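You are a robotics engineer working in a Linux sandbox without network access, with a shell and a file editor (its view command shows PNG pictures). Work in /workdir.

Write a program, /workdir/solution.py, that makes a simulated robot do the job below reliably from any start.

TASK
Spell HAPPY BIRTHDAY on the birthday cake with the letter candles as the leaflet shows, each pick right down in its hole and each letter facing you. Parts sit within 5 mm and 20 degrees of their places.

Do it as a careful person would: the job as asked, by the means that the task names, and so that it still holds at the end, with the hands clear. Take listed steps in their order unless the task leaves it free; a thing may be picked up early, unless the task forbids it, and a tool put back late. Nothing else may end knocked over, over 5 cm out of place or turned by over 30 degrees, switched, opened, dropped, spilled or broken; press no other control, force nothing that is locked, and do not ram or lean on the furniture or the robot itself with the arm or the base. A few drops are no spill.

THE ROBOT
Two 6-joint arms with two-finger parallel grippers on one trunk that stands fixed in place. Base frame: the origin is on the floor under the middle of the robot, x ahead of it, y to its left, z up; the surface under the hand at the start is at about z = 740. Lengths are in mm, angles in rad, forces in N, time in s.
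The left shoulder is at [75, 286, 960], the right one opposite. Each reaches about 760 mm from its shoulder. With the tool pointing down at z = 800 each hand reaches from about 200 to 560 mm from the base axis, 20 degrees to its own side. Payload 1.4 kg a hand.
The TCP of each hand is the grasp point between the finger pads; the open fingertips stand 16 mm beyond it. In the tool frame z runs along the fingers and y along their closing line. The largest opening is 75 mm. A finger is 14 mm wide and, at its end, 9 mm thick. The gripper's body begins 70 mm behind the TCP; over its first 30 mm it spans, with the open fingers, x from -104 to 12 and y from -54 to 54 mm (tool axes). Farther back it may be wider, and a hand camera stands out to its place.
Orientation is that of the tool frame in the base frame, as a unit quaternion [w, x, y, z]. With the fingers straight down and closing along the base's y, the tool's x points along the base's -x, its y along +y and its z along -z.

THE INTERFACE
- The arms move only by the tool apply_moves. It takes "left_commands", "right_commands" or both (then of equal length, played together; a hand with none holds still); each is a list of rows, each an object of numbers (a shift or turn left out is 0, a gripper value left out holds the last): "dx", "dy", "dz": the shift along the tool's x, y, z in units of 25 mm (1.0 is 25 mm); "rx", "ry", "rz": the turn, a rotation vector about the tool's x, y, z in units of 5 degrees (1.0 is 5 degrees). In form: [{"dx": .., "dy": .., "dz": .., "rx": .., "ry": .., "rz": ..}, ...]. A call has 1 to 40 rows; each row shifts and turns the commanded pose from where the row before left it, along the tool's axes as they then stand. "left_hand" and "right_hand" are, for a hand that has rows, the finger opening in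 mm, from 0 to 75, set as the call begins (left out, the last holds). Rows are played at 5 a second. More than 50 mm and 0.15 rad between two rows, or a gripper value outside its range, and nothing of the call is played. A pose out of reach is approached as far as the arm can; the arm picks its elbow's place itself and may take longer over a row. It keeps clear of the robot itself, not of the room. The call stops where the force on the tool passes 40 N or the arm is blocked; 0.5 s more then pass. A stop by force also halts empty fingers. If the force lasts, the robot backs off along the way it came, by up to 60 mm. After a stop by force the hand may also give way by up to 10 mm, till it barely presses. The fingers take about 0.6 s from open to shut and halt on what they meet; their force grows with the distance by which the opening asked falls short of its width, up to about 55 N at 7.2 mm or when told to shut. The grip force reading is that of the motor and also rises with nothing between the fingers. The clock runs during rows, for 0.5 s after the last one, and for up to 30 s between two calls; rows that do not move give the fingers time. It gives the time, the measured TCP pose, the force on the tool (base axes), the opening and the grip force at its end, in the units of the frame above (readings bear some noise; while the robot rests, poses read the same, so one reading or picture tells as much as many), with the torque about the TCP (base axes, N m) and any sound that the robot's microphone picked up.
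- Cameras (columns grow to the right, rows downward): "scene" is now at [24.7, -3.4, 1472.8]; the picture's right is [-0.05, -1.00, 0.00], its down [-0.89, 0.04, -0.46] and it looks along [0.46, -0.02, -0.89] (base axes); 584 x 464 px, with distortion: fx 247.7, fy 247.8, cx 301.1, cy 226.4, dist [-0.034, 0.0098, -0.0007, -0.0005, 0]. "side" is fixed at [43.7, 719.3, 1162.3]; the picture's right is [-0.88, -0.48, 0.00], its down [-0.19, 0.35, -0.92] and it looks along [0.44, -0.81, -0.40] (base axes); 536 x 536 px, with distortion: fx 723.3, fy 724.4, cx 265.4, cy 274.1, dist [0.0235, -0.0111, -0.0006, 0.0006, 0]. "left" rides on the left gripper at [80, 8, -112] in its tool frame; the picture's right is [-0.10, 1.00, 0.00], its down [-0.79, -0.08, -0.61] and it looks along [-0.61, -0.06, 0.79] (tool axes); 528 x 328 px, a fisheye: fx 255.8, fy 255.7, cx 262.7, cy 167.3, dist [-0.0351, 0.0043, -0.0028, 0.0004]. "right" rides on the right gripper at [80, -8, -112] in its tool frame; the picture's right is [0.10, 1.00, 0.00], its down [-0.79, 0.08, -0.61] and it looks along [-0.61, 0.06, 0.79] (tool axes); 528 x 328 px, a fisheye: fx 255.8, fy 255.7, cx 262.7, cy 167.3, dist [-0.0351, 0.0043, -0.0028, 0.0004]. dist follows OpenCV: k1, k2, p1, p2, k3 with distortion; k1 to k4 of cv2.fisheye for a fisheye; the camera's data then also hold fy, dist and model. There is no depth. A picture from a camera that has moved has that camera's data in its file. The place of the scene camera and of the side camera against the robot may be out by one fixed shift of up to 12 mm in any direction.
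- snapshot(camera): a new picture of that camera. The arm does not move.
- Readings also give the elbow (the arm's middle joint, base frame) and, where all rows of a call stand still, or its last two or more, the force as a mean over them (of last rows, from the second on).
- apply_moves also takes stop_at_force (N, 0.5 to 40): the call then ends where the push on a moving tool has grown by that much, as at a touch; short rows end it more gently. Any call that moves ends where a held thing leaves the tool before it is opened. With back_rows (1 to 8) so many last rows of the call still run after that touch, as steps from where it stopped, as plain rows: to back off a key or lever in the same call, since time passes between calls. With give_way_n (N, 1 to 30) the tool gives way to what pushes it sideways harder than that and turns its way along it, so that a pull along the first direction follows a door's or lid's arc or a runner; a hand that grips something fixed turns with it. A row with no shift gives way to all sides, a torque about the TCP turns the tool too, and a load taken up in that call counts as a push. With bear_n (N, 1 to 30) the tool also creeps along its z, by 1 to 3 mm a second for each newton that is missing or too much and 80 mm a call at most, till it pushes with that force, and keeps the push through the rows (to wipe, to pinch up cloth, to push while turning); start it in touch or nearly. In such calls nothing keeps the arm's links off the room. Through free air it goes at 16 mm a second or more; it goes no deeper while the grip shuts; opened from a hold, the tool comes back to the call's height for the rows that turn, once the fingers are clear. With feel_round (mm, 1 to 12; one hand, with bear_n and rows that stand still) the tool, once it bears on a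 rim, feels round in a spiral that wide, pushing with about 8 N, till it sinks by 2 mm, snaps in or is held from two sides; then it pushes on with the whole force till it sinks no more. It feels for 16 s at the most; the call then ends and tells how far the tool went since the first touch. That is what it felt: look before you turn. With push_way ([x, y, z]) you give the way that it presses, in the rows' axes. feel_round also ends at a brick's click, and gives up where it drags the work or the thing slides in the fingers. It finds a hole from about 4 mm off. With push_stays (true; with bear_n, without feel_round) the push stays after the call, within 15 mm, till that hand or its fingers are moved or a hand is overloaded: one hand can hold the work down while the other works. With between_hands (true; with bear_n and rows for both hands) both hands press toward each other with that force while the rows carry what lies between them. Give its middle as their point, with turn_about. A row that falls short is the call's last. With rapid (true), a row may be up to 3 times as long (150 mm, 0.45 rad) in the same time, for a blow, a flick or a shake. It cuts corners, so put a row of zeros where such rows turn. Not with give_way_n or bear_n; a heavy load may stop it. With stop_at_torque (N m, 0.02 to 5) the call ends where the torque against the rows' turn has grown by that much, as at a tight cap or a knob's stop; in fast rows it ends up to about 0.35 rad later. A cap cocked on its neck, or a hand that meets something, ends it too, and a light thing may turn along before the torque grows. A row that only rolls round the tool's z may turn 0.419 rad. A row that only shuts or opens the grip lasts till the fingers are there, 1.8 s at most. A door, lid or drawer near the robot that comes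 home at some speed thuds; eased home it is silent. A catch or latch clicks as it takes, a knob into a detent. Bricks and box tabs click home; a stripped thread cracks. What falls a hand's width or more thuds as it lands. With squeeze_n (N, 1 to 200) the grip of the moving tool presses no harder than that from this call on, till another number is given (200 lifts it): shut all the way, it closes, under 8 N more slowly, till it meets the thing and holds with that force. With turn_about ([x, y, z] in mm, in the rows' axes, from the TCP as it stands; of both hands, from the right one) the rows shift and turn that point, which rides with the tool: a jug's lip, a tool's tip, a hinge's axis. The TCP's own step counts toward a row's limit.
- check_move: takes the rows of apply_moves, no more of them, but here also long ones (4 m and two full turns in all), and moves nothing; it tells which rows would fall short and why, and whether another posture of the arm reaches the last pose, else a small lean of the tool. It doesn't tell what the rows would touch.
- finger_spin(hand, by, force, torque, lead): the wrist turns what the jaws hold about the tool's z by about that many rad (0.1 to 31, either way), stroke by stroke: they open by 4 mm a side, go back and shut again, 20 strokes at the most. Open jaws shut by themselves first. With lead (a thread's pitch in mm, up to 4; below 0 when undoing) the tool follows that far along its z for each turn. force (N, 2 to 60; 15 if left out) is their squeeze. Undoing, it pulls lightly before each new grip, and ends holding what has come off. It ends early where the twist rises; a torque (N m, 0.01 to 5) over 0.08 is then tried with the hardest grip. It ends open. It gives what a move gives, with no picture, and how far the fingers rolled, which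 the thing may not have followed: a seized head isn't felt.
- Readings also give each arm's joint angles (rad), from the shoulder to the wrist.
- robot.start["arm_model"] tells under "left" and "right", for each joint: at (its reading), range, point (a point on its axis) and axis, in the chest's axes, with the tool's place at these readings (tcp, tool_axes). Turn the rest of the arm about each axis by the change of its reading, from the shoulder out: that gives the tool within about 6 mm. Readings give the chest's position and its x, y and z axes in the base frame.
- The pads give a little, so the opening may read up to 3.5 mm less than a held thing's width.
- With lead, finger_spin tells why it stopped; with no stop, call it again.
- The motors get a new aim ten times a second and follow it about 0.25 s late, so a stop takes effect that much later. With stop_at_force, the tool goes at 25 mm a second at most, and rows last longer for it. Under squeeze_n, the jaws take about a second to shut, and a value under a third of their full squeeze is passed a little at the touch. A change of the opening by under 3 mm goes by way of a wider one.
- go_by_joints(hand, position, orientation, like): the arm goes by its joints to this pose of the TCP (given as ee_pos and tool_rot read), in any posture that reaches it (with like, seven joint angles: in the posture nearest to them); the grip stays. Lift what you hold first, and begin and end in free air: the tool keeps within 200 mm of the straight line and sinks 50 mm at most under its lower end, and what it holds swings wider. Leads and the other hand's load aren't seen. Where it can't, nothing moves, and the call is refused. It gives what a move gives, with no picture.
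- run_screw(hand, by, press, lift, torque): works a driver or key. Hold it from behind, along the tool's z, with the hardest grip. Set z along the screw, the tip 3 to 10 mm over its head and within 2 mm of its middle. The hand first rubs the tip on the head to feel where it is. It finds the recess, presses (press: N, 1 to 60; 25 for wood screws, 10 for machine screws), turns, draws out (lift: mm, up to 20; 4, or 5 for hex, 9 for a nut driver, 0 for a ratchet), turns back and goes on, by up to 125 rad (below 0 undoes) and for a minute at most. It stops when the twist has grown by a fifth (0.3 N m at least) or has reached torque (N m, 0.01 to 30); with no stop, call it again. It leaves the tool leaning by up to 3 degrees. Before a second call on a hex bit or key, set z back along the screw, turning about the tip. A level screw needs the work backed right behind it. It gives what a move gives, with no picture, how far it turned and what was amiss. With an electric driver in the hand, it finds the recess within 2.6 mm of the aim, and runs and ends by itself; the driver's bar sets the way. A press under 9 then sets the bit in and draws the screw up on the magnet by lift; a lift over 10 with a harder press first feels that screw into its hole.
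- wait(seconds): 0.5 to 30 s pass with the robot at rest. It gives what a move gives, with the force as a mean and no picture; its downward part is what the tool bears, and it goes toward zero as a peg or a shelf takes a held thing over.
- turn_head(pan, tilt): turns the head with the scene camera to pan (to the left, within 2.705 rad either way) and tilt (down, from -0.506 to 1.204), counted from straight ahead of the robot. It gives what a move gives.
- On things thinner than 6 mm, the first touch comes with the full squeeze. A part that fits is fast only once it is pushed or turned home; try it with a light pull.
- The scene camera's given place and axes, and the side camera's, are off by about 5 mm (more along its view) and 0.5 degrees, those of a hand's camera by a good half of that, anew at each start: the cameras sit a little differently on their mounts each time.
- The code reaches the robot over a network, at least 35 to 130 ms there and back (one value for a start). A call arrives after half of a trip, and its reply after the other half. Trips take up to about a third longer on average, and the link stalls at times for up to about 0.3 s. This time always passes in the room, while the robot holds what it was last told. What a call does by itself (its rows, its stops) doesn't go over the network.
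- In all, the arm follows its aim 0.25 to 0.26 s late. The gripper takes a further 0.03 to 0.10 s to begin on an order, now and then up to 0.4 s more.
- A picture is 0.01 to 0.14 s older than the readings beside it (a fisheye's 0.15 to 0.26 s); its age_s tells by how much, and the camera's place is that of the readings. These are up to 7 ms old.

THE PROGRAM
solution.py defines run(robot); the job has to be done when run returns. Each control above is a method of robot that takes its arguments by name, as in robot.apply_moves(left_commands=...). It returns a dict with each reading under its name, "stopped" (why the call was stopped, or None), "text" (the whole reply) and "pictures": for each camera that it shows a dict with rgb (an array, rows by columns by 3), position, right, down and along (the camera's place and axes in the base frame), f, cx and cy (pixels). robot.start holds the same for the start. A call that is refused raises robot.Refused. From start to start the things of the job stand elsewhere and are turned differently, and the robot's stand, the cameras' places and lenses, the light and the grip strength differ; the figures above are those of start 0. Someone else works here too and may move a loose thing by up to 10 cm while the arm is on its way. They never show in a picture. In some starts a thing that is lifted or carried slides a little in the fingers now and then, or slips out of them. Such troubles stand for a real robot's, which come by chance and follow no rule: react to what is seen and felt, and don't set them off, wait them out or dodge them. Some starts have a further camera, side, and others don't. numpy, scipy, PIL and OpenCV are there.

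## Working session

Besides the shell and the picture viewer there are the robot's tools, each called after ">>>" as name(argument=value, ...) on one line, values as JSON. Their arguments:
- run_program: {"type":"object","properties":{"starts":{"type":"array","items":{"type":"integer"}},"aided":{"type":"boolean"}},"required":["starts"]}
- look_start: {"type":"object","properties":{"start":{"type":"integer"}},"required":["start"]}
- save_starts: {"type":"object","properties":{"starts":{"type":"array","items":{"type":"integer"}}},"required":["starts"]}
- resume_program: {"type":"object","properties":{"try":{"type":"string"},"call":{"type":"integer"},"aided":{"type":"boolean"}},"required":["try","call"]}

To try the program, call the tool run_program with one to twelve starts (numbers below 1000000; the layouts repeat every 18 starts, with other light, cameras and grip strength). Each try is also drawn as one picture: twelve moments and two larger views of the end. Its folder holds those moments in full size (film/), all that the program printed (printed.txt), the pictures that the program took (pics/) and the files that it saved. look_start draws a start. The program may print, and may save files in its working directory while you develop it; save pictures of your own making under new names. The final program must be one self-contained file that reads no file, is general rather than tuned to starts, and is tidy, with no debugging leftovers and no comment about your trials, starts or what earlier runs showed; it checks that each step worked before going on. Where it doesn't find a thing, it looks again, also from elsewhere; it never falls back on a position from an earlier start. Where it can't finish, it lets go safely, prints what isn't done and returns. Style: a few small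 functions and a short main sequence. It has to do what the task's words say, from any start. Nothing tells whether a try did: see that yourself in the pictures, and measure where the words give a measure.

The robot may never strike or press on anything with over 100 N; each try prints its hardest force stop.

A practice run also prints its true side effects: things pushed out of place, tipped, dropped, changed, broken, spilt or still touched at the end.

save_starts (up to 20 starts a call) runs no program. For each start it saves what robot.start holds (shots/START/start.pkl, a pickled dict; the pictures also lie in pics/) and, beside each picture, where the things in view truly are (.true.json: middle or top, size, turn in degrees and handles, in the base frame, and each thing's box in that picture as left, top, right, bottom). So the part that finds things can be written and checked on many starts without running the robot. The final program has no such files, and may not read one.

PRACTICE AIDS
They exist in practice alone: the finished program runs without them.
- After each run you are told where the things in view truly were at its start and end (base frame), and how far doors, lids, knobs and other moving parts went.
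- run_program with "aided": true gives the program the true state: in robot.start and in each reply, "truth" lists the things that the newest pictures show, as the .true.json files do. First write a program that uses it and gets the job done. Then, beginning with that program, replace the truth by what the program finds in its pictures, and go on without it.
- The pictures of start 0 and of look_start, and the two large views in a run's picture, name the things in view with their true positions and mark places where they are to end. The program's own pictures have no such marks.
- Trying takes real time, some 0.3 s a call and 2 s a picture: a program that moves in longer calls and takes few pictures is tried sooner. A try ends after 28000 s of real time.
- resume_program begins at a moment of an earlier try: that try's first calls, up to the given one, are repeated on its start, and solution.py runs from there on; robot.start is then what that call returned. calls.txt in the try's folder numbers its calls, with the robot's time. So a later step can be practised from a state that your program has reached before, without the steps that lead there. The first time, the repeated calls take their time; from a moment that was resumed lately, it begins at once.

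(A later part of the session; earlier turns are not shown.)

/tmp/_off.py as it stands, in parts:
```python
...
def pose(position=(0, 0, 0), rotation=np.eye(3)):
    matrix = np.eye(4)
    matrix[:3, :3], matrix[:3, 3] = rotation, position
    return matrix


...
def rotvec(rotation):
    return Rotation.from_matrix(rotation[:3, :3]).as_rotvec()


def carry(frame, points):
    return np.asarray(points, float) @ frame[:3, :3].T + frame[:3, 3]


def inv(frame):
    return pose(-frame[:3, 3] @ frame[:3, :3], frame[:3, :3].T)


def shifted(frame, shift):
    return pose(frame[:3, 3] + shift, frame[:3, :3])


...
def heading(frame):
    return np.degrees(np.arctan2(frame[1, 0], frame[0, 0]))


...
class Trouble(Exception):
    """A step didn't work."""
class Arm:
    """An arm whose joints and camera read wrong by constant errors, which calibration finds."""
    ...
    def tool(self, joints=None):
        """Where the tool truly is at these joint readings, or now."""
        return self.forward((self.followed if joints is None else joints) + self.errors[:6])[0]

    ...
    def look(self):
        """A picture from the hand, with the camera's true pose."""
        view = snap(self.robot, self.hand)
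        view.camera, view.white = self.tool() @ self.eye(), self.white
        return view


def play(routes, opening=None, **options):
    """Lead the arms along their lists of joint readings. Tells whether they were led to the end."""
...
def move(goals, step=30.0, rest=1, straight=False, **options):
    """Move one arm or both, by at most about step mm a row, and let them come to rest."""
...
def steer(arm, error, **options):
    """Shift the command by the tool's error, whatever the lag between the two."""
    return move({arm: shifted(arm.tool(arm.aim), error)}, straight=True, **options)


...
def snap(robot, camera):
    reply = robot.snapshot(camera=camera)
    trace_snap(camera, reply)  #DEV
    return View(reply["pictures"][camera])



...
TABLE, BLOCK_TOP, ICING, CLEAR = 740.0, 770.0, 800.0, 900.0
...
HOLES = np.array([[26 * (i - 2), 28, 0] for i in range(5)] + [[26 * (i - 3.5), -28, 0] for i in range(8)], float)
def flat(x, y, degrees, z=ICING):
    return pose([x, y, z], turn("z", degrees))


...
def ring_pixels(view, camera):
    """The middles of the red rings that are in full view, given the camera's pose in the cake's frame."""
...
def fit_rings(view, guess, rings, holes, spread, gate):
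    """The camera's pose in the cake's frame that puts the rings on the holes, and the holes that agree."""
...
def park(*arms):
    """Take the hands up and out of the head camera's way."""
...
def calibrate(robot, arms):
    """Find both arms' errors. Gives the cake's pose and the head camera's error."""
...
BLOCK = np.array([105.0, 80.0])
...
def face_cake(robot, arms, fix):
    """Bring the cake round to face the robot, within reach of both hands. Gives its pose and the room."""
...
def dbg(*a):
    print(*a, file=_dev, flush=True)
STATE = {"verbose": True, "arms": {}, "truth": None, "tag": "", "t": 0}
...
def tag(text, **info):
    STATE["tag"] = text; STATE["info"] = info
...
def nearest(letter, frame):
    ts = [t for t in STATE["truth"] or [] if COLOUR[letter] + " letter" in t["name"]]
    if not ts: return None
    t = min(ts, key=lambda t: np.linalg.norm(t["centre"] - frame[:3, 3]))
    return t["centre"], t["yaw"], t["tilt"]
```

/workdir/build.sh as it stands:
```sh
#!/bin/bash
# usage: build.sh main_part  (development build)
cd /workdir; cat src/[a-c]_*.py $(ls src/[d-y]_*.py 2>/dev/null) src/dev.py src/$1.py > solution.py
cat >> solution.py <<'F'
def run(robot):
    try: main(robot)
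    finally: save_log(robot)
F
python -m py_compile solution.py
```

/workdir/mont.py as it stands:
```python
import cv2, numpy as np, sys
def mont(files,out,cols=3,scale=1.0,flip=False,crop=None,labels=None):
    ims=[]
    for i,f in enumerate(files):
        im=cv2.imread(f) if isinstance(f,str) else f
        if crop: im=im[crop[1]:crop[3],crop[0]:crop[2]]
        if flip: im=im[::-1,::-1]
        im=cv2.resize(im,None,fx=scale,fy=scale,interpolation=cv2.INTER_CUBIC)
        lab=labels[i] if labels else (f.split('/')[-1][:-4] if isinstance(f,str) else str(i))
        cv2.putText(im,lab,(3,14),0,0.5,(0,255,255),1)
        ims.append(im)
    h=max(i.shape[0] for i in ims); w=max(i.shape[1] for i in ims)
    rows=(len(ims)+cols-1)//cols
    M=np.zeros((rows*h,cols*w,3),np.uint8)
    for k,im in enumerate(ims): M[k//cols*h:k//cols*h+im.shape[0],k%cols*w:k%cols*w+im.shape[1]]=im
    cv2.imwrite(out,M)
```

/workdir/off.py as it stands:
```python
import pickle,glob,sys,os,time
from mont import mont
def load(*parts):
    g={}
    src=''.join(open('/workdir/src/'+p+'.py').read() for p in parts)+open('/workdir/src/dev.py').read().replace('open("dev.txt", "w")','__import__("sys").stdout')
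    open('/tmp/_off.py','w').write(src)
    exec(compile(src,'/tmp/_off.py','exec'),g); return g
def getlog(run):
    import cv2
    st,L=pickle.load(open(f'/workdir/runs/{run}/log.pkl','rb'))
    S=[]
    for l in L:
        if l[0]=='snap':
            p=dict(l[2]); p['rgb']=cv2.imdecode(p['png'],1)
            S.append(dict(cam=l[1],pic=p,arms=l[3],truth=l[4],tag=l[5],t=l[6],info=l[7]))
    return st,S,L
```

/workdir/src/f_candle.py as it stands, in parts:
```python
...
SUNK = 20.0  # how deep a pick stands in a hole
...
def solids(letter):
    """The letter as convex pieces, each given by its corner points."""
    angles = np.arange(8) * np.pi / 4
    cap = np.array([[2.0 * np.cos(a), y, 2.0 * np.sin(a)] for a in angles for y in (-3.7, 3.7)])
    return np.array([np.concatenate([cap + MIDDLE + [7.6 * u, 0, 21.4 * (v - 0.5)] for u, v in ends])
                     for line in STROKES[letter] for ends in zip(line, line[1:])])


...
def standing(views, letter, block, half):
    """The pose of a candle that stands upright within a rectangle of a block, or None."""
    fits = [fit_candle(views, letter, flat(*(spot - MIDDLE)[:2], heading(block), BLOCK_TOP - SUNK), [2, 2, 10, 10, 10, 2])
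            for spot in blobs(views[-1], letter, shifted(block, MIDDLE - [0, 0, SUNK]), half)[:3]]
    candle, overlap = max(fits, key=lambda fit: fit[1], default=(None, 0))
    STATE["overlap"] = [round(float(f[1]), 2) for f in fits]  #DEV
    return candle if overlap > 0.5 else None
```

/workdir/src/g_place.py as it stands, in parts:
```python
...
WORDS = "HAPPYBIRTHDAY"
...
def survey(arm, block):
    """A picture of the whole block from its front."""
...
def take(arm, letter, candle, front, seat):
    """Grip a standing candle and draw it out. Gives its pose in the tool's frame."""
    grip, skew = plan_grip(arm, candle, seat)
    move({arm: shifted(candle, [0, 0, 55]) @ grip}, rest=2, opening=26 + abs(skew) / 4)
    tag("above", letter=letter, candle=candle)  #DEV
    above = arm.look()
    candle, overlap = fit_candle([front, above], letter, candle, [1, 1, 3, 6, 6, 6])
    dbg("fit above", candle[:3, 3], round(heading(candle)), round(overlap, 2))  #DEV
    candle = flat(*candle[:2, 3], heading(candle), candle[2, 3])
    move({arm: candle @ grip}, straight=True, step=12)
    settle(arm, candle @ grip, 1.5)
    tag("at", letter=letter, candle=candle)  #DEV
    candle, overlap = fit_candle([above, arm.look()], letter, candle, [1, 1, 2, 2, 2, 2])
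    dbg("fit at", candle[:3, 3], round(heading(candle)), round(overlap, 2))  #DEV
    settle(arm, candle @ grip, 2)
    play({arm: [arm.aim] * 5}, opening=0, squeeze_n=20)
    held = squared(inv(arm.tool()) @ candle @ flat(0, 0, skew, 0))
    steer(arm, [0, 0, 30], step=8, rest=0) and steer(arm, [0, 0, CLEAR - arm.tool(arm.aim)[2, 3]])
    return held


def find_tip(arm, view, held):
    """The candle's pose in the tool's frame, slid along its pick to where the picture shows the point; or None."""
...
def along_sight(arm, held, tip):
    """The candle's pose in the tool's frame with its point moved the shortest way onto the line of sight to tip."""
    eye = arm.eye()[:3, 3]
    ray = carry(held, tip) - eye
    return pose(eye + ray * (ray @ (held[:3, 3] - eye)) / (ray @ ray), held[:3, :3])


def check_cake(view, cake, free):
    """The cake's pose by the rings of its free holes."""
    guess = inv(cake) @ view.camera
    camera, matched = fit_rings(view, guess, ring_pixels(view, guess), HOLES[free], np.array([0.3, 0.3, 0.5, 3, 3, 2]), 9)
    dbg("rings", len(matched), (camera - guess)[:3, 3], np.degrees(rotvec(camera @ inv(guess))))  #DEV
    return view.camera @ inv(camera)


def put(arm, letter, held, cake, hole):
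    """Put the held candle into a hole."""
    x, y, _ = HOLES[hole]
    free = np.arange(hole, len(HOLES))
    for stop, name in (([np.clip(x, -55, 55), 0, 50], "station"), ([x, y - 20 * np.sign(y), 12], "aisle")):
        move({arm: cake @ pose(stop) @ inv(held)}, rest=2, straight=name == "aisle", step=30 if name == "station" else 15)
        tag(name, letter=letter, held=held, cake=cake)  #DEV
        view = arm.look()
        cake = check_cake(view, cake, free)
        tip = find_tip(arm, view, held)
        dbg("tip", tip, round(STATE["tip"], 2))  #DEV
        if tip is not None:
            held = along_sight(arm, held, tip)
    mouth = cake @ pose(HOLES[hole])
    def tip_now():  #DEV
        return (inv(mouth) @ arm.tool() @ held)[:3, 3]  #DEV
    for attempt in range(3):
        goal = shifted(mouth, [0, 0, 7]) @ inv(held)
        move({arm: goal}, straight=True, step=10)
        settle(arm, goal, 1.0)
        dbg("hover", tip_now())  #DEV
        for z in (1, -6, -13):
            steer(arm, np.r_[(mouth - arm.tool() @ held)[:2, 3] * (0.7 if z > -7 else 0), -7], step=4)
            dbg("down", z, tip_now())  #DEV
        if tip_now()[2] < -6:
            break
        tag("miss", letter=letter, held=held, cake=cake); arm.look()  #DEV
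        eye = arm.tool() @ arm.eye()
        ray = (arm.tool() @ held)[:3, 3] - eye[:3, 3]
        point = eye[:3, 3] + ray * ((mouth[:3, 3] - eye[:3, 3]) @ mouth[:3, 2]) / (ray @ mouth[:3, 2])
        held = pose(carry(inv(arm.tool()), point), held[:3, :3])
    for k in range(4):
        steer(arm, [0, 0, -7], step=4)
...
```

View /workdir/v/a.png

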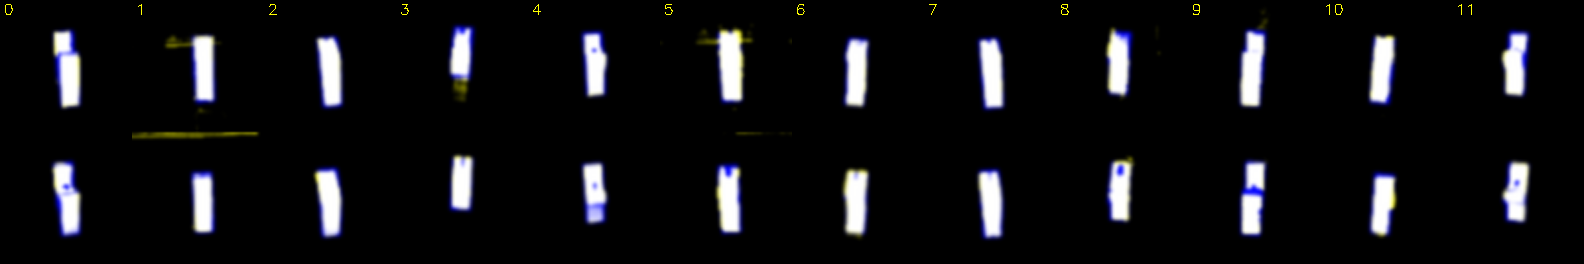

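```bash
cd /workdir && sed -i 's/for y in (-3.7, 3.7)\]/for y in (-3.3, 3.3)]/' src/f_candle.py && python - <<'E'
p='src/g_place.py'; s=open(p).read()
s=s[:s.index('def check_cake')]+'''def check_cake(view, cake, free):
    """The cake's pose by the rings of its free holes."""
    guess = inv(cake) @ view.camera
    camera, matched = fit_rings(view, guess, ring_pixels(view, guess), HOLES[free], np.array([0.3, 0.3, 0.5, 3, 3, 3]), 9)
    dbg("rings", len(matched), (camera - guess)[:3, 3], np.degrees(rotvec(camera @ inv(guess))))  #DEV
    return view.camera @ inv(camera)


def lower(arm, held, mouth):
    """Lower the pick by short steps that keep it over the hole. Gives the height at which its point stays."""
    def tip():
        return (arm.tool() @ held - mouth)[:3, 3]

    move({arm: shifted(mouth, [0, 0, 16]) @ inv(held)}, straight=True, step=10)
    path = [tip()]  #DEV
    for _ in range(8):
        if tip()[2] < 3.5 or arm.tool()[2, 3] - arm.tool(arm.aim)[2, 3] > 7:
            break
        steer(arm, np.r_[-0.8 * tip()[:2], -3.5])
        path.append(tip())  #DEV
    steer(arm, np.r_[-0.5 * tip()[:2], -16], step=4)
    dbg("lower", *path, tip())  #DEV
    return tip()[2]


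def put(arm, letter, held, cake, hole):
    """Put the held candle into a hole."""
    x, y, _ = HOLES[hole]
    free = np.arange(hole, len(HOLES))
    def sight(stop, name, **options):
        nonlocal cake, held
        ok = move({arm: cake @ pose(stop) @ inv(held)}, rest=2, **options)
        tag(name, letter=letter, held=held, cake=cake, hole=hole)  #DEV
        view = arm.look()
        if not ok or arm.width < 4:
            raise Trouble("lost")
        cake = check_cake(view, cake, free)
        tip = find_tip(arm, view, held)
        dbg(name, "tip", tip, round(STATE["tip"], 2), "w", arm.width, nearest(letter, arm.tool()))  #DEV
        if tip is None:
            raise Trouble("no tip")
        held = along_sight(arm, held, tip)
    sight([np.clip(x, -55, 55), 0, 50], "station")
    for attempt in range(4):
        sight([x, y - 20 * np.sign(y), 14], "aisle", straight=True, step=15)
        mouth = cake @ pose(HOLES[hole])
        if lower(arm, held, mouth) < -5:
            break
        tag("miss", letter=letter, held=held, cake=cake, hole=hole)  #DEV
        view = arm.look()
        eye = inv(check_cake(view, cake, free)) @ view.camera
        ray = carry(inv(arm.eye()), held[:3, 3])
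        new = pose(carry(arm.eye(), -ray * eye[2, 3] / (eye[2, :3] @ ray)), held[:3, :3])
        dbg("MISS", (inv(held) @ new)[:3, 3], carry(eye @ inv(arm.eye()), new[:3, 3]) - HOLES[hole], nearest(letter, mouth))  #DEV
        held = new
        move({arm: shifted(mouth, [0, 0, 14]) @ inv(held)}, straight=True, step=8)
    else:
        raise Trouble("no hole")
    steer(arm, [0, 0, -22], step=5)
    tag("push", letter=letter, held=held, cake=cake, hole=hole); arm.look()  #DEV
    dbg("push", (inv(mouth) @ arm.tool() @ held)[:3, 3], "lag", (arm.tool() - arm.tool(arm.aim))[:3, 3], nearest(letter, mouth))  #DEV
    move({arm: arm.tool()}, rest=2)
    play({arm: [arm.aim] * 3}, opening=20)
    steer(arm, [0, 0, 30], step=10, rest=0) and steer(arm, [0, 0, CLEAR - arm.tool(arm.aim)[2, 3]], rest=2)
    tag("up", letter=letter, cake=cake, hole=hole); arm.look()  #DEV
    dbg("placed", nearest(letter, mouth))  #DEV
    return cake
'''
s=s.replace('''    steer(arm, [0, 0, 30], step=8, rest=0) and steer(arm, [0, 0, CLEAR - arm.tool(arm.aim)[2, 3]])
    return held''','''    if not (steer(arm, [0, 0, 30], step=8, rest=0) and steer(arm, [0, 0, CLEAR + 5 - arm.tool(arm.aim)[2, 3]])):
        raise Trouble("lost on lifting")
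    return held''')
s=s.replace('''    candle = flat(*candle[:2, 3], heading(candle), candle[2, 3])
    move''','''    if overlap < 0.35:
        raise Trouble("gone")
    candle = flat(*candle[:2, 3], heading(candle), candle[2, 3])
    move''')
open(p,'w').write(s)
E
cat > src/exp6.py <<'E'
def main(robot):
    arms=L,R=[Arm(robot,h) for h in ('left','right')]
    STATE['verbose']=False
    park(*arms); tag('calib')
    cake,fix=calibrate(robot,arms)
    tag('turn',fix=fix)
    cake,room=face_cake(robot,arms,fix)
    for hole,letter in enumerate(WORDS):
        k=int("LLLRLLRLRRRRR"[hole]=="R"); arm=arms[k]; park(arms[1-k])
        dbg('=====',hole,letter,STATE['t'])
        try:
            front=survey(arm,room.blocks[k])
            candle=standing([front],letter,room.blocks[k],BLOCK)
            dbg('standing',STATE['overlap'],None if candle is None else (candle[:3,3],round(heading(candle)),nearest(letter,candle)))
            if candle is None: raise Trouble('not found')
            held=take(arm,letter,candle,front,cake@pose(HOLES[hole]-[0,0,SUNK]))
            cake=put(arm,letter,held,cake,hole)
        except Trouble as t:
            print(hole,letter,t); dbg('TROUBLE',t,arm.tool()[:3,3],arm.width); tag('trouble',letter=letter); arm.look()
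            park(*arms); tag('trouble scene'); snap(robot,'scene'); dbg([(x['name'][:6],x['centre'],x['yaw'],x['tilt']) for x in STATE['truth'] if x['tilt']>5 or 'letter' not in x['name']])
            cake,room=face_cake(robot,arms,fix)
    park(*arms); tag('scene'); snap(robot,'scene')
E
./build.sh exp6
```

```text
(no output)
```

>>> run_program(starts=[0,1,3,4,5,12], aided=true)

```text
start 0: the program ran to its end; ended at 699 s after 478 calls; force stops 0; side effects: none; picture: runs/011_start0/film.png
truly, at the start (base frame, mm): birthday cake middle [384.0, -18.0, 785.0], turned -19.0 degrees; red letter candle middle [383.0, -320.0, 779.0], turned -80.0 degrees; yellow letter candle middle [360.0, 226.0, 779.0], turned -83.0 degrees; blue letter candle middle [424.0, 287.0, 779.0], turned -83.0 degrees; blue letter candle middle [447.0, -280.0, 779.0], turned -80.0 degrees; green letter candle middle [354.0, 278.0, 779.0], turned -83.0 degrees; orange letter candle middle [431.0, 235.0, 779.0], turned -83.0 degrees; purple letter candle middle [401.0, -421.0, 779.0], turned -80.0 degrees; teal letter candle middle [348.0, 330.0, 779.0], turned -83.0 degrees; pink letter candle middle [465.0, -383.0, 779.0], turned -80.0 degrees; red letter candle middle [417.0, 338.0, 779.0], turned -83.0 degrees; brown letter candle middle [374.0, -267.0, 779.0], turned -80.0 degrees; yellow letter candle middle [456.0, -332.0, 779.0], turned -80.0 degrees; green letter candle middle [392.0, -370.0, 779.0], turned -80.0 degrees; dark candle block middle [437.0, -336.0, 755.0], turned -80.0 degrees; pale candle block middle [404.0, 284.0, 755.0], turned -83.0 degrees
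truly, at the end (base frame, mm): birthday cake middle [411.0, -8.0, 785.0], turned -88.0 degrees; red letter candle middle [382.0, -24.0, 807.0], turned -89.0 degrees; yellow letter candle middle [437.0, 20.0, 807.0], turned -88.0 degrees; blue letter candle middle [438.0, -6.0, 807.0], turned -88.0 degrees; blue letter candle middle [439.0, -33.0, 807.0], turned -88.0 degrees; green letter candle middle [439.0, -60.0, 807.0], turned -88.0 degrees; orange letter candle middle [378.0, 84.0, 807.0], turned -88.0 degrees; purple letter candle middle [379.0, 56.0, 807.0], turned -88.0 degrees; teal letter candle middle [380.0, 31.0, 807.0], turned -88.0 degrees; pink letter candle middle [381.0, 5.0, 807.0], turned -88.0 degrees; red letter candle middle [435.0, 46.0, 807.0], turned -88.0 degrees; brown letter candle middle [383.0, -48.0, 807.0], turned -88.0 degrees; yellow letter candle middle [384.0, -75.0, 807.0], turned -88.0 degrees; green letter candle middle [385.0, -103.0, 807.0], turned -89.0 degrees; dark candle block middle [438.0, -335.0, 755.0], turned -80.0 degrees; pale candle block middle [404.0, 284.0, 755.0], turned -83.0 degrees

start 1: the program ran to its end; ended at 788 s after 531 calls; force stops 0; side effects: bd a12 on the floor; bd t9 on the floor; picture: runs/011_start1/film.png
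truly, at the start (base frame, mm): birthday cake middle [484.0, -6.0, 785.0], turned 69.0 degrees; red letter candle middle [450.0, -325.0, 779.0], turned -84.0 degrees; yellow letter candle middle [399.0, 274.0, 779.0], turned -106.0 degrees; blue letter candle middle [481.0, 305.0, 779.0], turned -106.0 degrees; blue letter candle middle [518.0, -291.0, 779.0], turned -84.0 degrees; green letter candle middle [413.0, 324.0, 779.0], turned -106.0 degrees; orange letter candle middle [467.0, 254.0, 779.0], turned -106.0 degrees; purple letter candle middle [461.0, -427.0, 779.0], turned -84.0 degrees; teal letter candle middle [428.0, 374.0, 779.0], turned -106.0 degrees; pink letter candle middle [528.0, -394.0, 779.0], turned -84.0 degrees; red letter candle middle [495.0, 355.0, 779.0], turned -106.0 degrees; brown letter candle middle [446.0, -272.0, 779.0], turned -84.0 degrees; yellow letter candle middle [522.0, -343.0, 779.0], turned -84.0 degrees; green letter candle middle [456.0, -376.0, 779.0], turned -84.0 degrees; dark candle block middle [503.0, -345.0, 755.0], turned -84.0 degrees; pale candle block middle [462.0, 309.0, 755.0], turned -106.0 degrees
truly, at the end (base frame, mm): birthday cake middle [377.0, -5.0, 785.0], turned -88.0 degrees; red letter candle middle [348.0, -20.0, 807.0], turned -88.0 degrees; yellow letter candle middle [402.0, 23.0, 807.0], turned -88.0 degrees; blue letter candle middle [404.0, -3.0, 807.0], turned -89.0 degrees; blue letter candle middle [405.0, -30.0, 807.0], turned -88.0 degrees; green letter candle middle [405.0, -58.0, 807.0], turned -88.0 degrees; orange letter candle middle [344.0, 88.0, 807.0], turned -89.0 degrees; purple letter candle middle [345.0, 61.0, 807.0], turned -87.0 degrees; teal letter candle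 middle [346.0, 35.0, 807.0], turned -89.0 degrees; pink letter candle middle [277.0, -479.0, 4.0], turned 68.0 degrees; red letter candle middle [401.0, 50.0, 807.0], turned -89.0 degrees; brown letter candle middle [348.0, -45.0, 807.0], turned -88.0 degrees; yellow letter candle middle [267.0, -441.0, 4.0], turned 17.0 degrees; green letter candle middle [350.0, -98.0, 807.0], turned -89.0 degrees; pale candle block middle [462.0, 309.0, 755.0], turned -106.0 degrees; dark candle block middle [503.0, -345.0, 755.0], turned -84.0 degrees
8 T the right hand can't reach [ 545. -386.  905.]
11 A the right hand can't reach [ 536. -334.  905.]

start 3: the program ran to its end; ended at 687 s after 478 calls; force stops 0; side effects: none; picture: runs/011_start3/film.png
truly, at the start (base frame, mm): birthday cake middle [451.0, -30.0, 785.0], turned -25.0 degrees; red letter candle middle [408.0, -295.0, 779.0], turned -98.0 degrees; yellow letter candle middle [448.0, 214.0, 779.0], turned -60.0 degrees; blue letter candle middle [483.0, 294.0, 779.0], turned -60.0 degrees; blue letter candle middle [482.0, -277.0, 779.0], turned -98.0 degrees; green letter candle middle [422.0, 259.0, 779.0], turned -60.0 degrees; orange letter candle middle [510.0, 250.0, 779.0], turned -60.0 degrees; purple letter candle middle [394.0, -396.0, 779.0], turned -98.0 degrees; teal letter candle middle [396.0, 304.0, 779.0], turned -60.0 degrees; pink letter candle middle [467.0, -380.0, 779.0], turned -98.0 degrees; red letter candle middle [456.0, 339.0, 779.0], turned -60.0 degrees; brown letter candle middle [417.0, -242.0, 779.0], turned -98.0 degrees; yellow letter candle middle [474.0, -329.0, 779.0], turned -98.0 degrees; green letter candle middle [401.0, -345.0,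 779.0], turned -98.0 degrees; dark candle block middle [455.0, -327.0, 755.0], turned -98.0 degrees; pale candle block middle [466.0, 284.0, 755.0], turned -60.0 degrees
truly, at the end (base frame, mm): birthday cake middle [395.0, -14.0, 785.0], turned -87.0 degrees; red letter candle middle [366.0, -30.0, 807.0], turned -87.0 degrees; yellow letter candle middle [421.0, 13.0, 807.0], turned -87.0 degrees; blue letter candle middle [422.0, -12.0, 807.0], turned -87.0 degrees; blue letter candle middle [424.0, -38.0, 807.0], turned -87.0 degrees; green letter candle middle [424.0, -65.0, 807.0], turned -87.0 degrees; orange letter candle middle [360.0, 77.0, 807.0], turned -87.0 degrees; purple letter candle middle [361.0, 51.0, 807.0], turned -87.0 degrees; teal letter candle middle [363.0, 25.0, 807.0], turned -87.0 degrees; pink letter candle middle [364.0, -2.0, 807.0], turned -87.0 degrees; red letter candle middle [418.0, 41.0, 807.0], turned -87.0 degrees; brown letter candle middle [368.0, -55.0, 807.0], turned -87.0 degrees; yellow letter candle middle [368.0, -82.0, 807.0], turned -87.0 degrees; green letter candle middle [371.0, -108.0, 807.0], turned -87.0 degrees; dark candle block middle [455.0, -327.0, 755.0], turned -98.0 degrees; pale candle block middle [466.0, 284.0, 755.0], turned -60.0 degrees

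start 4: the program ran to its end; ended at 800 s after 563 calls; force stops 0; side effects: none; picture: runs/011_start4/film.png
truly, at the start (base frame, mm): birthday cake middle [443.0, -52.0, 785.0], turned 72.0 degrees; red letter candle middle [412.0, -319.0, 779.0], turned -84.0 degrees; yellow letter candle middle [391.0, 205.0, 779.0], turned -92.0 degrees; blue letter candle middle [463.0, 255.0, 779.0], turned -92.0 degrees; blue letter candle middle [479.0, -285.0, 779.0], turned -84.0 degrees; green letter candle middle [393.0, 257.0, 779.0], turned -92.0 degrees; orange letter candle middle [462.0, 203.0, 779.0], turned -92.0 degrees; purple letter candle middle [423.0, -422.0, 779.0], turned -84.0 degrees; teal letter candle middle [395.0, 309.0, 779.0], turned -92.0 degrees; pink letter candle middle [490.0, -388.0, 779.0], turned -84.0 degrees; red letter candle middle [465.0, 307.0, 779.0], turned -92.0 degrees; brown letter candle middle [407.0, -266.0, 779.0], turned -84.0 degrees; yellow letter candle middle [484.0, -336.0, 779.0], turned -84.0 degrees; green letter candle middle [418.0, -370.0, 779.0], turned -84.0 degrees; pale candle block middle [443.0, 255.0, 755.0], turned -92.0 degrees; dark candle block middle [465.0, -339.0, 755.0], turned -84.0 degrees
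truly, at the end (base frame, mm): birthday cake middle [414.0, -17.0, 785.0], turned -92.0 degrees; red letter candle middle [384.0, -31.0, 807.0], turned -91.0 degrees; yellow letter candle middle [441.0, 9.0, 807.0], turned -92.0 degrees; blue letter candle middle [442.0, -17.0, 807.0], turned -92.0 degrees; blue letter candle middle [440.0, -44.0, 807.0], turned -92.0 degrees; green letter candle middle [440.0, -71.0, 807.0], turned -92.0 degrees; orange letter candle middle [387.0, 77.0, 807.0], turned -92.0 degrees; purple letter candle middle [386.0, 51.0, 807.0], turned -91.0 degrees; teal letter candle middle [385.0, 24.0, 807.0], turned -93.0 degrees; pink letter candle middle [384.0, -2.0, 807.0], turned -91.0 degrees; red letter candle middle [442.0, 35.0, 807.0], turned -92.0 degrees; brown letter candle middle [383.0, -56.0, 807.0], turned -91.0 degrees; yellow letter candle middle [382.0, -82.0, 807.0], turned -91.0 degrees; green letter candle middle [382.0, -110.0, 807.0], turned -91.0 degrees; dark candle block middle [465.0, -339.0, 755.0], turned -84.0 degrees; pale candle block middle [444.0, 255.0, 755.0], turned -92.0 degrees

start 5: the program ran to its end; ended at 737 s after 501 calls; force stops 0; side effects: bd t9 on the floor; picture: runs/011_start5/film.png
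truly, at the start (base frame, mm): birthday cake middle [472.0, 40.0, 785.0], turned 173.0 degrees; red letter candle middle [530.0, -263.0, 779.0], turned -87.0 degrees; yellow letter candle middle [371.0, 267.0, 779.0], turned -107.0 degrees; blue letter candle middle [454.0, 297.0, 779.0], turned -107.0 degrees; blue letter candle middle [599.0, -231.0, 779.0], turned -87.0 degrees; green letter candle middle [386.0, 317.0, 779.0], turned -107.0 degrees; orange letter candle middle [439.0, 247.0, 779.0], turned -107.0 degrees; purple letter candle middle [536.0, -365.0, 779.0], turned -87.0 degrees; teal letter candle middle [401.0, 367.0, 779.0], turned -107.0 degrees; pink letter candle middle [605.0, -335.0, 779.0], turned -87.0 degrees; red letter candle middle [468.0, 347.0, 779.0], turned -107.0 degrees; brown letter candle middle [528.0, -209.0, 779.0], turned -87.0 degrees; yellow letter candle middle [602.0, -283.0, 779.0], turned -87.0 degrees; green letter candle middle [533.0, -313.0, 779.0], turned -87.0 degrees; pale candle block middle [434.0, 302.0, 755.0], turned -107.0 degrees; dark candle block middle [582.0, -285.0, 755.0], turned -87.0 degrees
truly, at the end (base frame, mm): birthday cake middle [416.0, 8.0, 785.0], turned -91.0 degrees; red letter candle middle [385.0, -4.0, 807.0], turned -91.0 degrees; yellow letter candle middle [443.0, 35.0, 807.0], turned -91.0 degrees; blue letter candle middle [443.0, 9.0, 807.0], turned -90.0 degrees; blue letter candle middle [442.0, -18.0, 807.0], turned -91.0 degrees; green letter candle middle [441.0, -46.0, 807.0], turned -90.0 degrees; orange letter candle middle [387.0, 102.0, 807.0], turned -91.0 degrees; purple letter candle middle [387.0, 76.0, 807.0], turned -90.0 degrees; teal letter candle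 middle [386.0, 49.0, 807.0], turned -91.0 degrees; pink letter candle middle [121.0, -478.0, 4.0], turned 175.0 degrees; red letter candle middle [442.0, 61.0, 807.0], turned -91.0 degrees; brown letter candle middle [385.0, -30.0, 807.0], turned -91.0 degrees; yellow letter candle middle [385.0, -59.0, 807.0], turned -90.0 degrees; green letter candle middle [384.0, -85.0, 807.0], turned -92.0 degrees; pale candle block middle [434.0, 302.0, 755.0], turned -106.0 degrees; dark candle block middle [582.0, -285.0, 755.0], turned -87.0 degrees
8 T the right hand can't reach [ 595. -357.  905.]

start 12: the program ran to its end; ended at 717 s after 509 calls; force stops 0; side effects: none; picture: runs/011_start12/film.png
truly, at the start (base frame, mm): birthday cake middle [380.0, 91.0, 785.0], turned -92.0 degrees; red letter candle middle [446.0, -152.0, 779.0], turned -96.0 degrees; yellow letter candle middle [397.0, 319.0, 779.0], turned -62.0 degrees; blue letter candle middle [435.0, 398.0, 779.0], turned -62.0 degrees; blue letter candle middle [519.0, -132.0, 779.0], turned -96.0 degrees; green letter candle middle [373.0, 365.0, 779.0], turned -62.0 degrees; orange letter candle middle [460.0, 352.0, 779.0], turned -62.0 degrees; purple letter candle middle [435.0, -254.0, 779.0], turned -96.0 degrees; teal letter candle middle [349.0, 411.0, 779.0], turned -62.0 degrees; pink letter candle middle [507.0, -236.0, 779.0], turned -96.0 degrees; red letter candle middle [411.0, 443.0, 779.0], turned -62.0 degrees; brown letter candle middle [453.0, -99.0, 779.0], turned -96.0 degrees; yellow letter candle middle [513.0, -184.0, 779.0], turned -96.0 degrees; green letter candle middle [441.0, -202.0, 779.0], turned -96.0 degrees; pale candle block middle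 [418.0, 388.0, 755.0], turned -62.0 degrees; dark candle block middle [494.0, -183.0, 755.0], turned -96.0 degrees
truly, at the end (base frame, mm): birthday cake middle [392.0, 88.0, 785.0], turned -91.0 degrees; red letter candle middle [361.0, 75.0, 807.0], turned -91.0 degrees; yellow letter candle middle [418.0, 115.0, 807.0], turned -91.0 degrees; blue letter candle middle [419.0, 88.0, 807.0], turned -91.0 degrees; blue letter candle middle [418.0, 62.0, 807.0], turned -91.0 degrees; green letter candle middle [417.0, 34.0, 807.0], turned -91.0 degrees; orange letter candle middle [364.0, 182.0, 807.0], turned -91.0 degrees; purple letter candle middle [364.0, 155.0, 807.0], turned -89.0 degrees; teal letter candle middle [363.0, 129.0, 807.0], turned -91.0 degrees; pink letter candle middle [362.0, 103.0, 807.0], turned -91.0 degrees; red letter candle middle [420.0, 140.0, 807.0], turned -92.0 degrees; brown letter candle middle [361.0, 50.0, 807.0], turned -91.0 degrees; yellow letter candle middle [361.0, 23.0, 807.0], turned -91.0 degrees; green letter candle middle [360.0, -3.0, 807.0], turned -91.0 degrees; pale candle block middle [419.0, 388.0, 755.0], turned -62.0 degrees
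```

```bash
cd /workdir; cat > summ.py <<'E'
import sys,re,glob
for d in sorted(glob.glob('runs/'+sys.argv[1]+'*')):
    t=open(d+'/dev.txt').read(); print('##',d[5:], 'strokes',t.count('\nstroke'),'calibs',t.count('calibration')//2)
    out=[]
    for blk in t.split('===== ')[1:]:
        name=''.join(blk.split()[:2])
        tips=re.findall(r'(station|aisle) tip \[\s*\S+\s+(\S+)\s+(\S+?)\s*\]',blk)
        push=re.findall(r'push \[\s*(\S+)\s+(\S+)\s+(\S+?)\s*\]',blk)
        ov=re.findall(r'fit (?:above|at) .* (\S+)\n',blk)
        g=re.findall(r'grip (\S+) (\S+)',blk)
        out.append(f"{name}:{'/'.join(z for _,y,z in tips)} s{push[0][2] if push else '?'}"+' MISS'*blk.count('MISS')+(' ov'+min(ov) if ov and float(min(ov))<0.6 else '')+(f' g{g[0][0]},{g[0][1]}' if g and g[0]!=('0','20') else ''))
    print(' | '.join(out))
    for l in t.split('\n'):
        if l.startswith('    ') or l.startswith('check'): print(l[:60],l[l.find("['"):][:200] if "['" in l else l[60:200])
E
python summ.py 011 | cut -c1-420 | head -60
```

```text
## 011_start0 strokes 1 calibs 1
0H:0.6/0.1 s-24.4 | 1A:1./0.4 s-23.4 | 2P:1.8/-0.1 s-25.6 | 3P:-3.1/0. s-27.5 | 4Y:2.4/-0.1 s-23.8 | 5B:2.8/-0.1 s-25.8 | 6I:-2.6/0. s-25.8 g-15,20 | 7R:2.4/0.4 s-25.8 | 8T:1.3/0.1 s-25.1 g0,12 | 9H:2.1/0.3 s-23.5 | 10D:1.4/-0.2 s-25.7 ov0.41 | 11A:-0.8/0.2 s-25.2 | 12Y:0.4/-0. s-24.3 g-15,20
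## 011_start1 strokes 3 calibs 1
0H:2.7/0. s-24.8 g15,20 | 1A:1.3/-0.1 s-21.9 | 2P:1./0.2 s-23.8 | 3P:-1.7/-0. s-25.7 | 4Y:1.3/0.5 s-22.8 | 5B:1.1/0. s-25.8 | 6I:-1.1/-0.5 s-23.9 | 7R:2.5/-0. s-23.5 g15,20 | 8T: s? g-15,12 | 9H:3.3/-0.3 s-23. | 10D:-0.6/0. s-26.5 ov0.56 | 11A: s? g0,12 | 12Y:-0.8/0.3 s-22.9
check: right hand would fall short: row 31, 32, 33, 34, 35,  36, 37, 38, 39 (row 31: the arm would meet the robot's body; short by 10.0 mm and 0.035 rad; another posture of the arm reaches the last pos
check: right hand would fall short: row 36, 37, 38, 39 (row  36: the arm would meet the robot's body; short by 6.0 mm and 0.0 rad; another posture of the arm reaches the last pose)
check: left hand would fall short: row 6, 7, 8, 9, 10, 11, 1 2, 13, 14, 15, 16, 17, 18, 19, 20, 21, 22, 23, 24, 25, 26 (row 6: the arm would meet the robot's body; short by 4.0 mm and 0.0 rad; another 
check: left hand would fall short: row 8, 10, 11, 12, 13, 14 , 15, 16, 17, 18, 19, 20, 21, 22, 23 (row 8: the arm would meet the robot's body; short by 7.0 mm and 0.0 rad; another posture of the arm re
check: left hand would fall short: row 5, 6, 7, 8, 9, 10, 11 , 12, 13, 14, 15, 16, 17, 18, 19, 20, 21, 22, 23, 24, 25, 26, 27, 28, 29, 30, 31, 32, 33, 34, 35, 36, 37 (row 5: the arm would meet the robo
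check: left hand would fall short: row 6, 7, 8, 9, 10, 11, 1 2, 13, 14, 15, 16, 17, 18, 19, 20, 21, 22, 23, 24, 25, 26 (row 6: the arm would meet the robot's body; short by 4.0 mm and 0.0 rad; another 
check: left hand would fall short: row 8, 10, 11, 12, 13, 14 , 15, 16, 17, 18, 19, 20, 21, 22, 23 (row 8: the arm would meet the robot's body; short by 7.0 mm and 0.0 rad; another posture of the arm re
check: left hand would fall short: row 5, 6, 7, 8, 9, 10, 11 , 12, 13, 14, 15, 16, 17, 18, 19, 20, 21, 22, 23, 24, 25, 26, 27, 28, 29, 30, 31, 32, 33, 34, 35, 36, 37 (row 5: the arm would meet the robo
check: left hand would fall short: row 6, 7, 8, 9, 10, 11, 1 2, 13, 14, 15, 16, 17, 18, 19, 20, 21, 22, 23, 24, 25, 26 (row 6: the arm would meet the robot's body; short by 4.0 mm and 0.0 rad; another 
check: left hand would fall short: row 8, 10, 11, 12, 13, 14 , 15, 16, 17, 18, 19, 20, 21, 22, 23 (row 8: the arm would meet the robot's body; short by 7.0 mm and 0.0 rad; another posture of the arm re
check: left hand would fall short: row 5, 6, 7, 8, 9, 10, 11 , 12, 13, 14, 15, 16, 17, 18, 19, 20, 21, 22, 23, 24, 25, 26, 27, 28, 29, 30, 31, 32, 33, 34, 35, 36, 37 (row 5: the arm would meet the robo
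check: left hand would fall short: row 6, 7, 8, 9, 10, 11, 1 2, 13, 14, 15, 16, 17, 18, 19, 20, 21, 22, 23, 24 (row 6: the arm would meet the robot's body; short by 4.0 mm and 0.0 rad; another posture 
check: left hand would fall short: row 8, 10, 11, 12, 13, 14 , 15, 16, 17, 18, 19, 20, 21 (row 8: the arm would meet the robot's body; short by 7.0 mm and 0.0 rad; another posture of the arm reaches th
check: left hand would fall short: row 5, 6, 7, 8, 9, 10, 11 , 12, 13, 14, 15, 16, 17, 18, 19, 20, 21, 22, 23, 24, 25, 26, 27, 28, 29, 30, 31, 32, 33, 34, 35, 36, 37 (row 5: the arm would meet the robo
check: left hand would fall short: row 6, 7, 8, 9, 10, 11, 1 2, 13, 14, 15, 16, 17, 18, 19, 20, 21, 22, 23, 24 (row 6: the arm would meet the robot's body; short by 4.0 mm and 0.0 rad; another posture 
check: left hand would fall short: row 8, 10, 11, 12, 13, 14 , 15, 16, 17, 18, 19, 20, 21, 22 (row 8: the arm would meet the robot's body; short by 7.0 mm and 0.0 rad; another posture of the arm reache
check: left hand would fall short: row 5, 6, 7, 8, 9, 10, 11 , 12, 13, 14, 15, 16, 17, 18, 19, 20, 21, 22, 23, 24, 25, 26, 27, 28, 29, 30, 31, 32, 33, 34, 35, 36, 37 (row 5: the arm would meet the robo
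check: left hand would fall short: row 6, 7, 8, 9, 10, 11, 1 2, 13, 14, 15, 16, 17, 18, 19, 20, 21, 22, 23, 24 (row 6: the arm would meet the robot's body; short by 4.0 mm and 0.0 rad; another posture 
check: left hand would fall short: row 8, 10, 11, 12, 13, 14 , 15, 16, 17, 18, 19, 20, 21 (row 8: the arm would meet the robot's body; short by 7.0 mm and 0.0 rad; another posture of the arm reaches th
check: left hand would fall short: row 5, 6, 7, 8, 9, 10, 11 , 12, 13, 14, 15, 16, 17, 18, 19, 20, 21, 22, 23, 24, 25, 26, 27, 28, 29, 30, 31, 32, 33, 34, 35, 36, 37 (row 5: the arm would meet the robo
check: left hand would fall short: row 5, 6, 7, 8, 9 (row 5:  the arm would meet the robot's body; short by 4.0 mm and 0.0 rad; another posture of the arm reaches the last pose)
    r 631.8 [ 455.6 -371.4  888. ] err [-1.5 -3.4  0.2] [-0. ['heard: thud']
    r 745.2 [ 454.7 -369.1  887.1] err [-1.7 -1.3 -0. ] [-0. ['heard: thud']
## 011_start12 strokes 1 calibs 1
0H:-0.8/0.2 s-25.7 | 1A:1.5/0.1 s-22.6 | 2P:1.1/-0. s-25.3 | 3P:-0.9/0.2 s-25.1 | 4Y:2./0.1 s-23.3 | 5B:4./0.7 s-23.2 | 6I:-5.4/4.8 s-23.9 g0,30 | 7R:2.3/0. s-24. | 8T:1.3/-0.1 s-23.8 | 9H:-0.6/-0.2 s-22.8 | 10D:0.6/0.1/-0.3 s-23. MISS ov0.46 | 11A:-1.6/0.1 s-26.3 | 12Y:-1.8/-0.1 s-24.9
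## 011_start3 strokes 1 calibs 1
0H:0.6/0.2 s-25.6 | 1A:1.6/0.2 s-25.6 | 2P:2.5/-0. s-24.8 | 3P:-0.9/-0.1 s-25.2 | 4Y:1.7/-0.1 s-23.9 | 5B:3.7/0.1 s-25.4 | 6I:-0.9/-0. s-24.3 | 7R:2.5/0. s-24.7 | 8T:0.7/0.1 s-26.8 | 9H:2.8/-0. s-23.2 | 10D:2.2/-0.1 s-26.7 ov0.47 | 11A:-2.4/0.3 s-25.3 | 12Y:-1.6/-0.4 s-24.3
## 011_start4 strokes 3 calibs 1
0H:0.5/0./-0.2 s-24.5 MISS | 1A:1.4/-0.4/0.1 s-22.1 MISS | 2P:1.8/0.1 s-25.5 | 3P:-1.1/-0./0. s-23. MISS | 4Y:0.5/0.2 s-23.9 | 5B:3./0.1 s-24.7 | 6I:-0.5/1.3 s-22. | 7R:1.6/0.3 s-25.2 | 8T:0.7/0.2 s-25.1 | 9H:2.7/0.4 s-21.3 | 10D:-0.1/0.4 s-25. ov0.53 | 11A:1.6/0.1 s-25.6 | 12Y:0.8/0. s-23.1
check: right hand would fall short: row 32, 33, 34, 35, 36 ( row 32: the arm would meet the robot's body; short by 7.0 mm and 0.035 rad; another posture of the arm reaches the last pose)
check: right hand would fall short: row 33, 34, 35, 36 (row  33: the arm would meet the robot's body; short by 3.0 mm and 0.017 rad; another posture of the arm reaches the last pose)
check: right hand would fall short: row 25, 26, 27, 28, 29,  30, 31, 32, 33, 34, 35, 36, 37, 38, 39 (row 25: the arm would meet the robot's body; short by 8.0 mm and 0.052 rad; another posture of the a
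## 011_start5 strokes 2 calibs 1
0H:1.5/0.3 s-24. g15,20 | 1A:0.9/0.1 s-23.3 | 2P:1.6/-0.2 s-25. | 3P:6.1/-7.2/0.4 s-24.5 MISS ov0.59 g-15,30 | 4Y:0.4/0.1 s-24.7 g15,20 | 5B:1.4/0.1 s-25.4 | 6I:-2.7/-0.4 s-22. ov0.55 | 7R:1.4/0.1 s-25.9 g15,20 | 8T: s? ov0.58 g-30,30 | 9H:2.8/0.1 s-21.5 | 10D:1.4/-0.1 s-23.2 ov0.47 | 11A:-3.9/-0.2 s-24.7 g-30,30 | 12Y:-0.4/-0.1/-1.8 s-21.9 MISS ov0.55
    r 551.0 [ 503.9 -324.   891.2] err [-0.2 -0.8  1.4] [-0. ['heard: thud']
```

```bash
cd /workdir && sed -i "s/if l.startswith('    ') or l.startswith('check')/if l.startswith('    ')/" summ.py; head -8 runs/011_start12/dev.txt | cut -c1-200; sed -n '/===== 6/,/===== 7/p' runs/011_start12/dev.txt | cut -c1-250;  sed -n '/===== 3/,/===== 4/p' runs/011_start5/dev.txt | cut -c1-250; sed -n '/===== 0/,/===== 2/p' runs/011_start4/dev.txt | grep 'lower\|MISS\|rings' | cut -c1-250
cat > show3.py <<'E'
# usage: show3.py cols scale x0 y0 x1 y1 RUN:tagregex:letterregex[:first:last] ...
import sys,re
from off import *
a=sys.argv[1:7]; ims=[];lab=[]
for spec in sys.argv[7:]:
    p=spec.split(':'); st,S,L=getlog(p[0])
    E=[(k,e) for k,e in enumerate(S) if re.fullmatch(p[1],e['tag']) and re.fullmatch(p[2],e['info'].get('letter','')+str(e['info'].get('hole',''))) and (e['cam']!='scene')!=('scene' in p[1])]
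    if len(p)>3: E=E[int(p[3]):int(p[4])]
    for k,e in E:
        im=e['pic']['rgb'][:,:,::-1]; im=im[int(a[3]):int(a[5]),int(a[2]):int(a[4])]
        ims.append((im if e['cam']=='scene' else im[::-1,::-1]).copy()); lab.append(f"{p[0][9:]}/{k} {e['tag']} {e['info'].get('letter','')}")
mont(ims,'v/a.png',cols=int(a[0]),scale=float(a[1]),labels=lab)
E
python show3.py 5 1.5 160 20 360 200 '011_start12:station|aisle:I6' '011_start5:station|aisle:P3' '011_start4:miss:.*' '011_start5:miss:Y.*' '011_start0:at:D'
```

```text
calibration [14.9  1.2 -0.3 -0.5] rms [0.4 0.5 0.8 0.4 0.5 0.8] tips [ 0.2 -0.1 -0.5  0.2  0.6  0.3 -0.7 -0.2] (7, array([ 0.3, -0. ,  0.6, -1.5,  0.8,  0.1]), array([-0.2,  0.1, -0. , -0.1,  1.3,  0.
calibration [14.9  1.2 -0.3 -0.5] rms [0.4 0.5 0.8 0.4 0.5 0.8] tips [ 0.2 -0.1 -0.5  0.2  0.6  0.3 -0.7 -0.2] (7, array([ 0.3, -0. ,  0.6, -1.5,  0.8,  0.1]), array([-0.2,  0.1, -0. , -0.1,  1.3,  0.
cake [338.3 112.1] -91 goal [380.  90.] room 246.2840212460331 606.284021246033 [(array([420. , 386.1]), -63), (array([ 494.4, -178.6]), -96)] gap 11.093365624997901
stroke 1 0.5240153199557938 ([120, 40, 0], [1, 0, 0]) 8.093365624997901 {1: array([2. , 5.3, 0. ]), -1: array([  6.9, -10. ,   0. ])}
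cake [392.6  87.7] -92 goal [390. 100.] room 246.56363844739627 606.5636384473962 [(array([420. , 386.1]), -63), (array([ 494.4, -178.6]), -96)] gap 17.722012902270123
===== 0 H 142.3
standing [0.77] (array([415.2, 444. , 748.2]), -68, ([411.0, 443.0, 779.0], -62.0, 2))
grip 0 20
===== 6 I 401.0
standing [0.85] (array([ 432.3, -256. ,  750.3]), -100, ([435.0, -254.0, 779.0], -96.0, 2))
grip 0 30
fit above [ 433.6 -256.6  747.3] -101 0.74
fit at [ 432.6 -255.8  745.1] -100 0.78
rings 2 [-0.3 -2.1 -1.2] [-0.  -0.1  0. ]
station tip [ 0.   0.  -5.4] 0.68 w 7.3 ([389.0, 143.0, 880.0], -90.0, 2)
rings 2 [ 0.2  0.2 -0. ] [ 0.  -0.  -0.1]
aisle tip [ 0.  -0.3  4.8] 0.98 w 7.3 ([385.0, 156.0, 853.0], -90.0, 2)
lower [-0.1 -1.7 13.2] [ 1.  -0.8 13.4] [ 0.6  0.8 11.5] [-0.3  0.5  7.2] [-0.4  0.4  4. ] [-0.6  0.1  2. ] [ -0.3   0.4 -11.1]
push [ -0.4  -0.9 -23.9] lag [-0.3 -0.4 15.6] ([363.0, 155.0, 807.0], -90.0, 2)
placed ([364.0, 155.0, 807.0], -89.0, 3)
===== 7 R 451.4
===== 3 P 279.1
standing [0.88] (array([ 593. , -258.5,  750. ]), -95, ([599.0, -231.0, 779.0], -87.0, 2))
grip -15 30
fit above [ 590.5 -260.4  751.8] -94 0.81
fit at [ 590.9 -257.7  747.9] -95 0.59
rings 0 [0. 0. 0.] [0. 0. 0.]
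station tip [0.  0.5 6.1] 0.7 w 8.0 ([427.0, -8.0, 893.0], -90.0, 3)
rings 7 [ 3.  -3.8 -1.8] [-0.3 -0.5 -0.2]
aisle tip [ 0.  -0.1 -7.2] 0.93 w 8.0 ([418.0, -21.0, 839.0], -90.0, 3)
lower [-0.6  0.2 18.5] [ 0.5  0.4 16.7] [ 0.   0.1 13.6] [-0.2 -0.1  8.1] [ 1.2 -0.3  6.3] [ 0.  -1.1  1.2] [ 0.2  0.5 -0.4]
rings 7 [0.  0.5 2.6] [-0.2 -0.  -0.1]
MISS [-2.5 -0.2 -2.2] [-3.   0.3 -0. ] ([442.0, -14.0, 829.0], -91.0, 2)
rings 7 [-0.2 -0.3 -0.3] [-0.1 -0.   0. ]
aisle tip [ 0.  -0.4  0.4] 0.96 w 8.0 ([422.0, -19.0, 841.0], -90.0, 3)
lower [-2.  -0.6 17.8] [ 0.2  0.7 14.2] [ 1.4  0.2 12.5] [-0.2 -0.7  8.1] [1.5 0.3 5.6] [ 0.9 -0.   1.9] [ -0.5  -0.8 -14.1]
push [ -0.7  -0.8 -24.5] lag [ 0.3  0.4 15. ] ([442.0, -18.0, 807.0], -91.0, 2)
placed ([442.0, -18.0, 807.0], -91.0, 2)
===== 4 Y 337.5
rings 10 [ 1.3 -1.2 -0.4] [-0.1  0.1 -0. ]
rings 10 [-0.   0.3  0.6] [ 0.1 -0.1  0.1]
lower [-2.1 -1.8 20.8] [-1.2  1.1 17.2] [-0.1  0.3 13.5] [ 2.5 -0.8 11.2] [-1.1  1.5  4.6] [1.  0.2 3.4] [ 3.4 -1.4 -3. ]
rings 7 [-0.5 -0.1  1.5] [ 0.  -0.1 -0. ]
MISS [-1.2  0.1  1.4] [-0.2  3.4  0. ] ([446.0, 35.0, 829.0], -92.0, 1)
rings 9 [-0.7  0.6 -0.4] [ 0. -0.  0.]
lower [-0.7 -2.6 21.1] [ 0.2 -0.9 19.4] [-0.3  0.1 15.1] [-0.1 -0.  11.2] [0.3 0.9 7.3] [0.4 0.8 3.7] [ 1.6 -0.1  2.5] [  0.3   0.8 -14.3]
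rings 8 [-0.5 -0.8 -0.6] [-0.1 -0.1 -0.1]
rings 8 [-0.3  0.5  0.8] [0.  0.1 0. ]
lower [ 0.1 -1.2 21.3] [-0.7 -0.7 19. ] [-0.8  0.  16. ] [-0.2  0.9 13. ] [ 1.2 -0.1 -4. ]
rings 6 [-0.  -0.1  1.6] [-0.  -0.1  0.2]
MISS [-1.9  0.1  2.2] [-1.8  1.5  0. ] ([443.0, 8.0, 827.0], -92.0, 1)
rings 10 [0.5 0.5 0.7] [-0.   0.  -0.1]
lower [-2.1 -0.  20.9] [ 0.1 -0.4 18. ] [ 0.9 -1.  16. ] [ 0.3 -0.6 11.7] [ 0.2 -0.5  9.5] [-0.1  1.3 -7.3]
```

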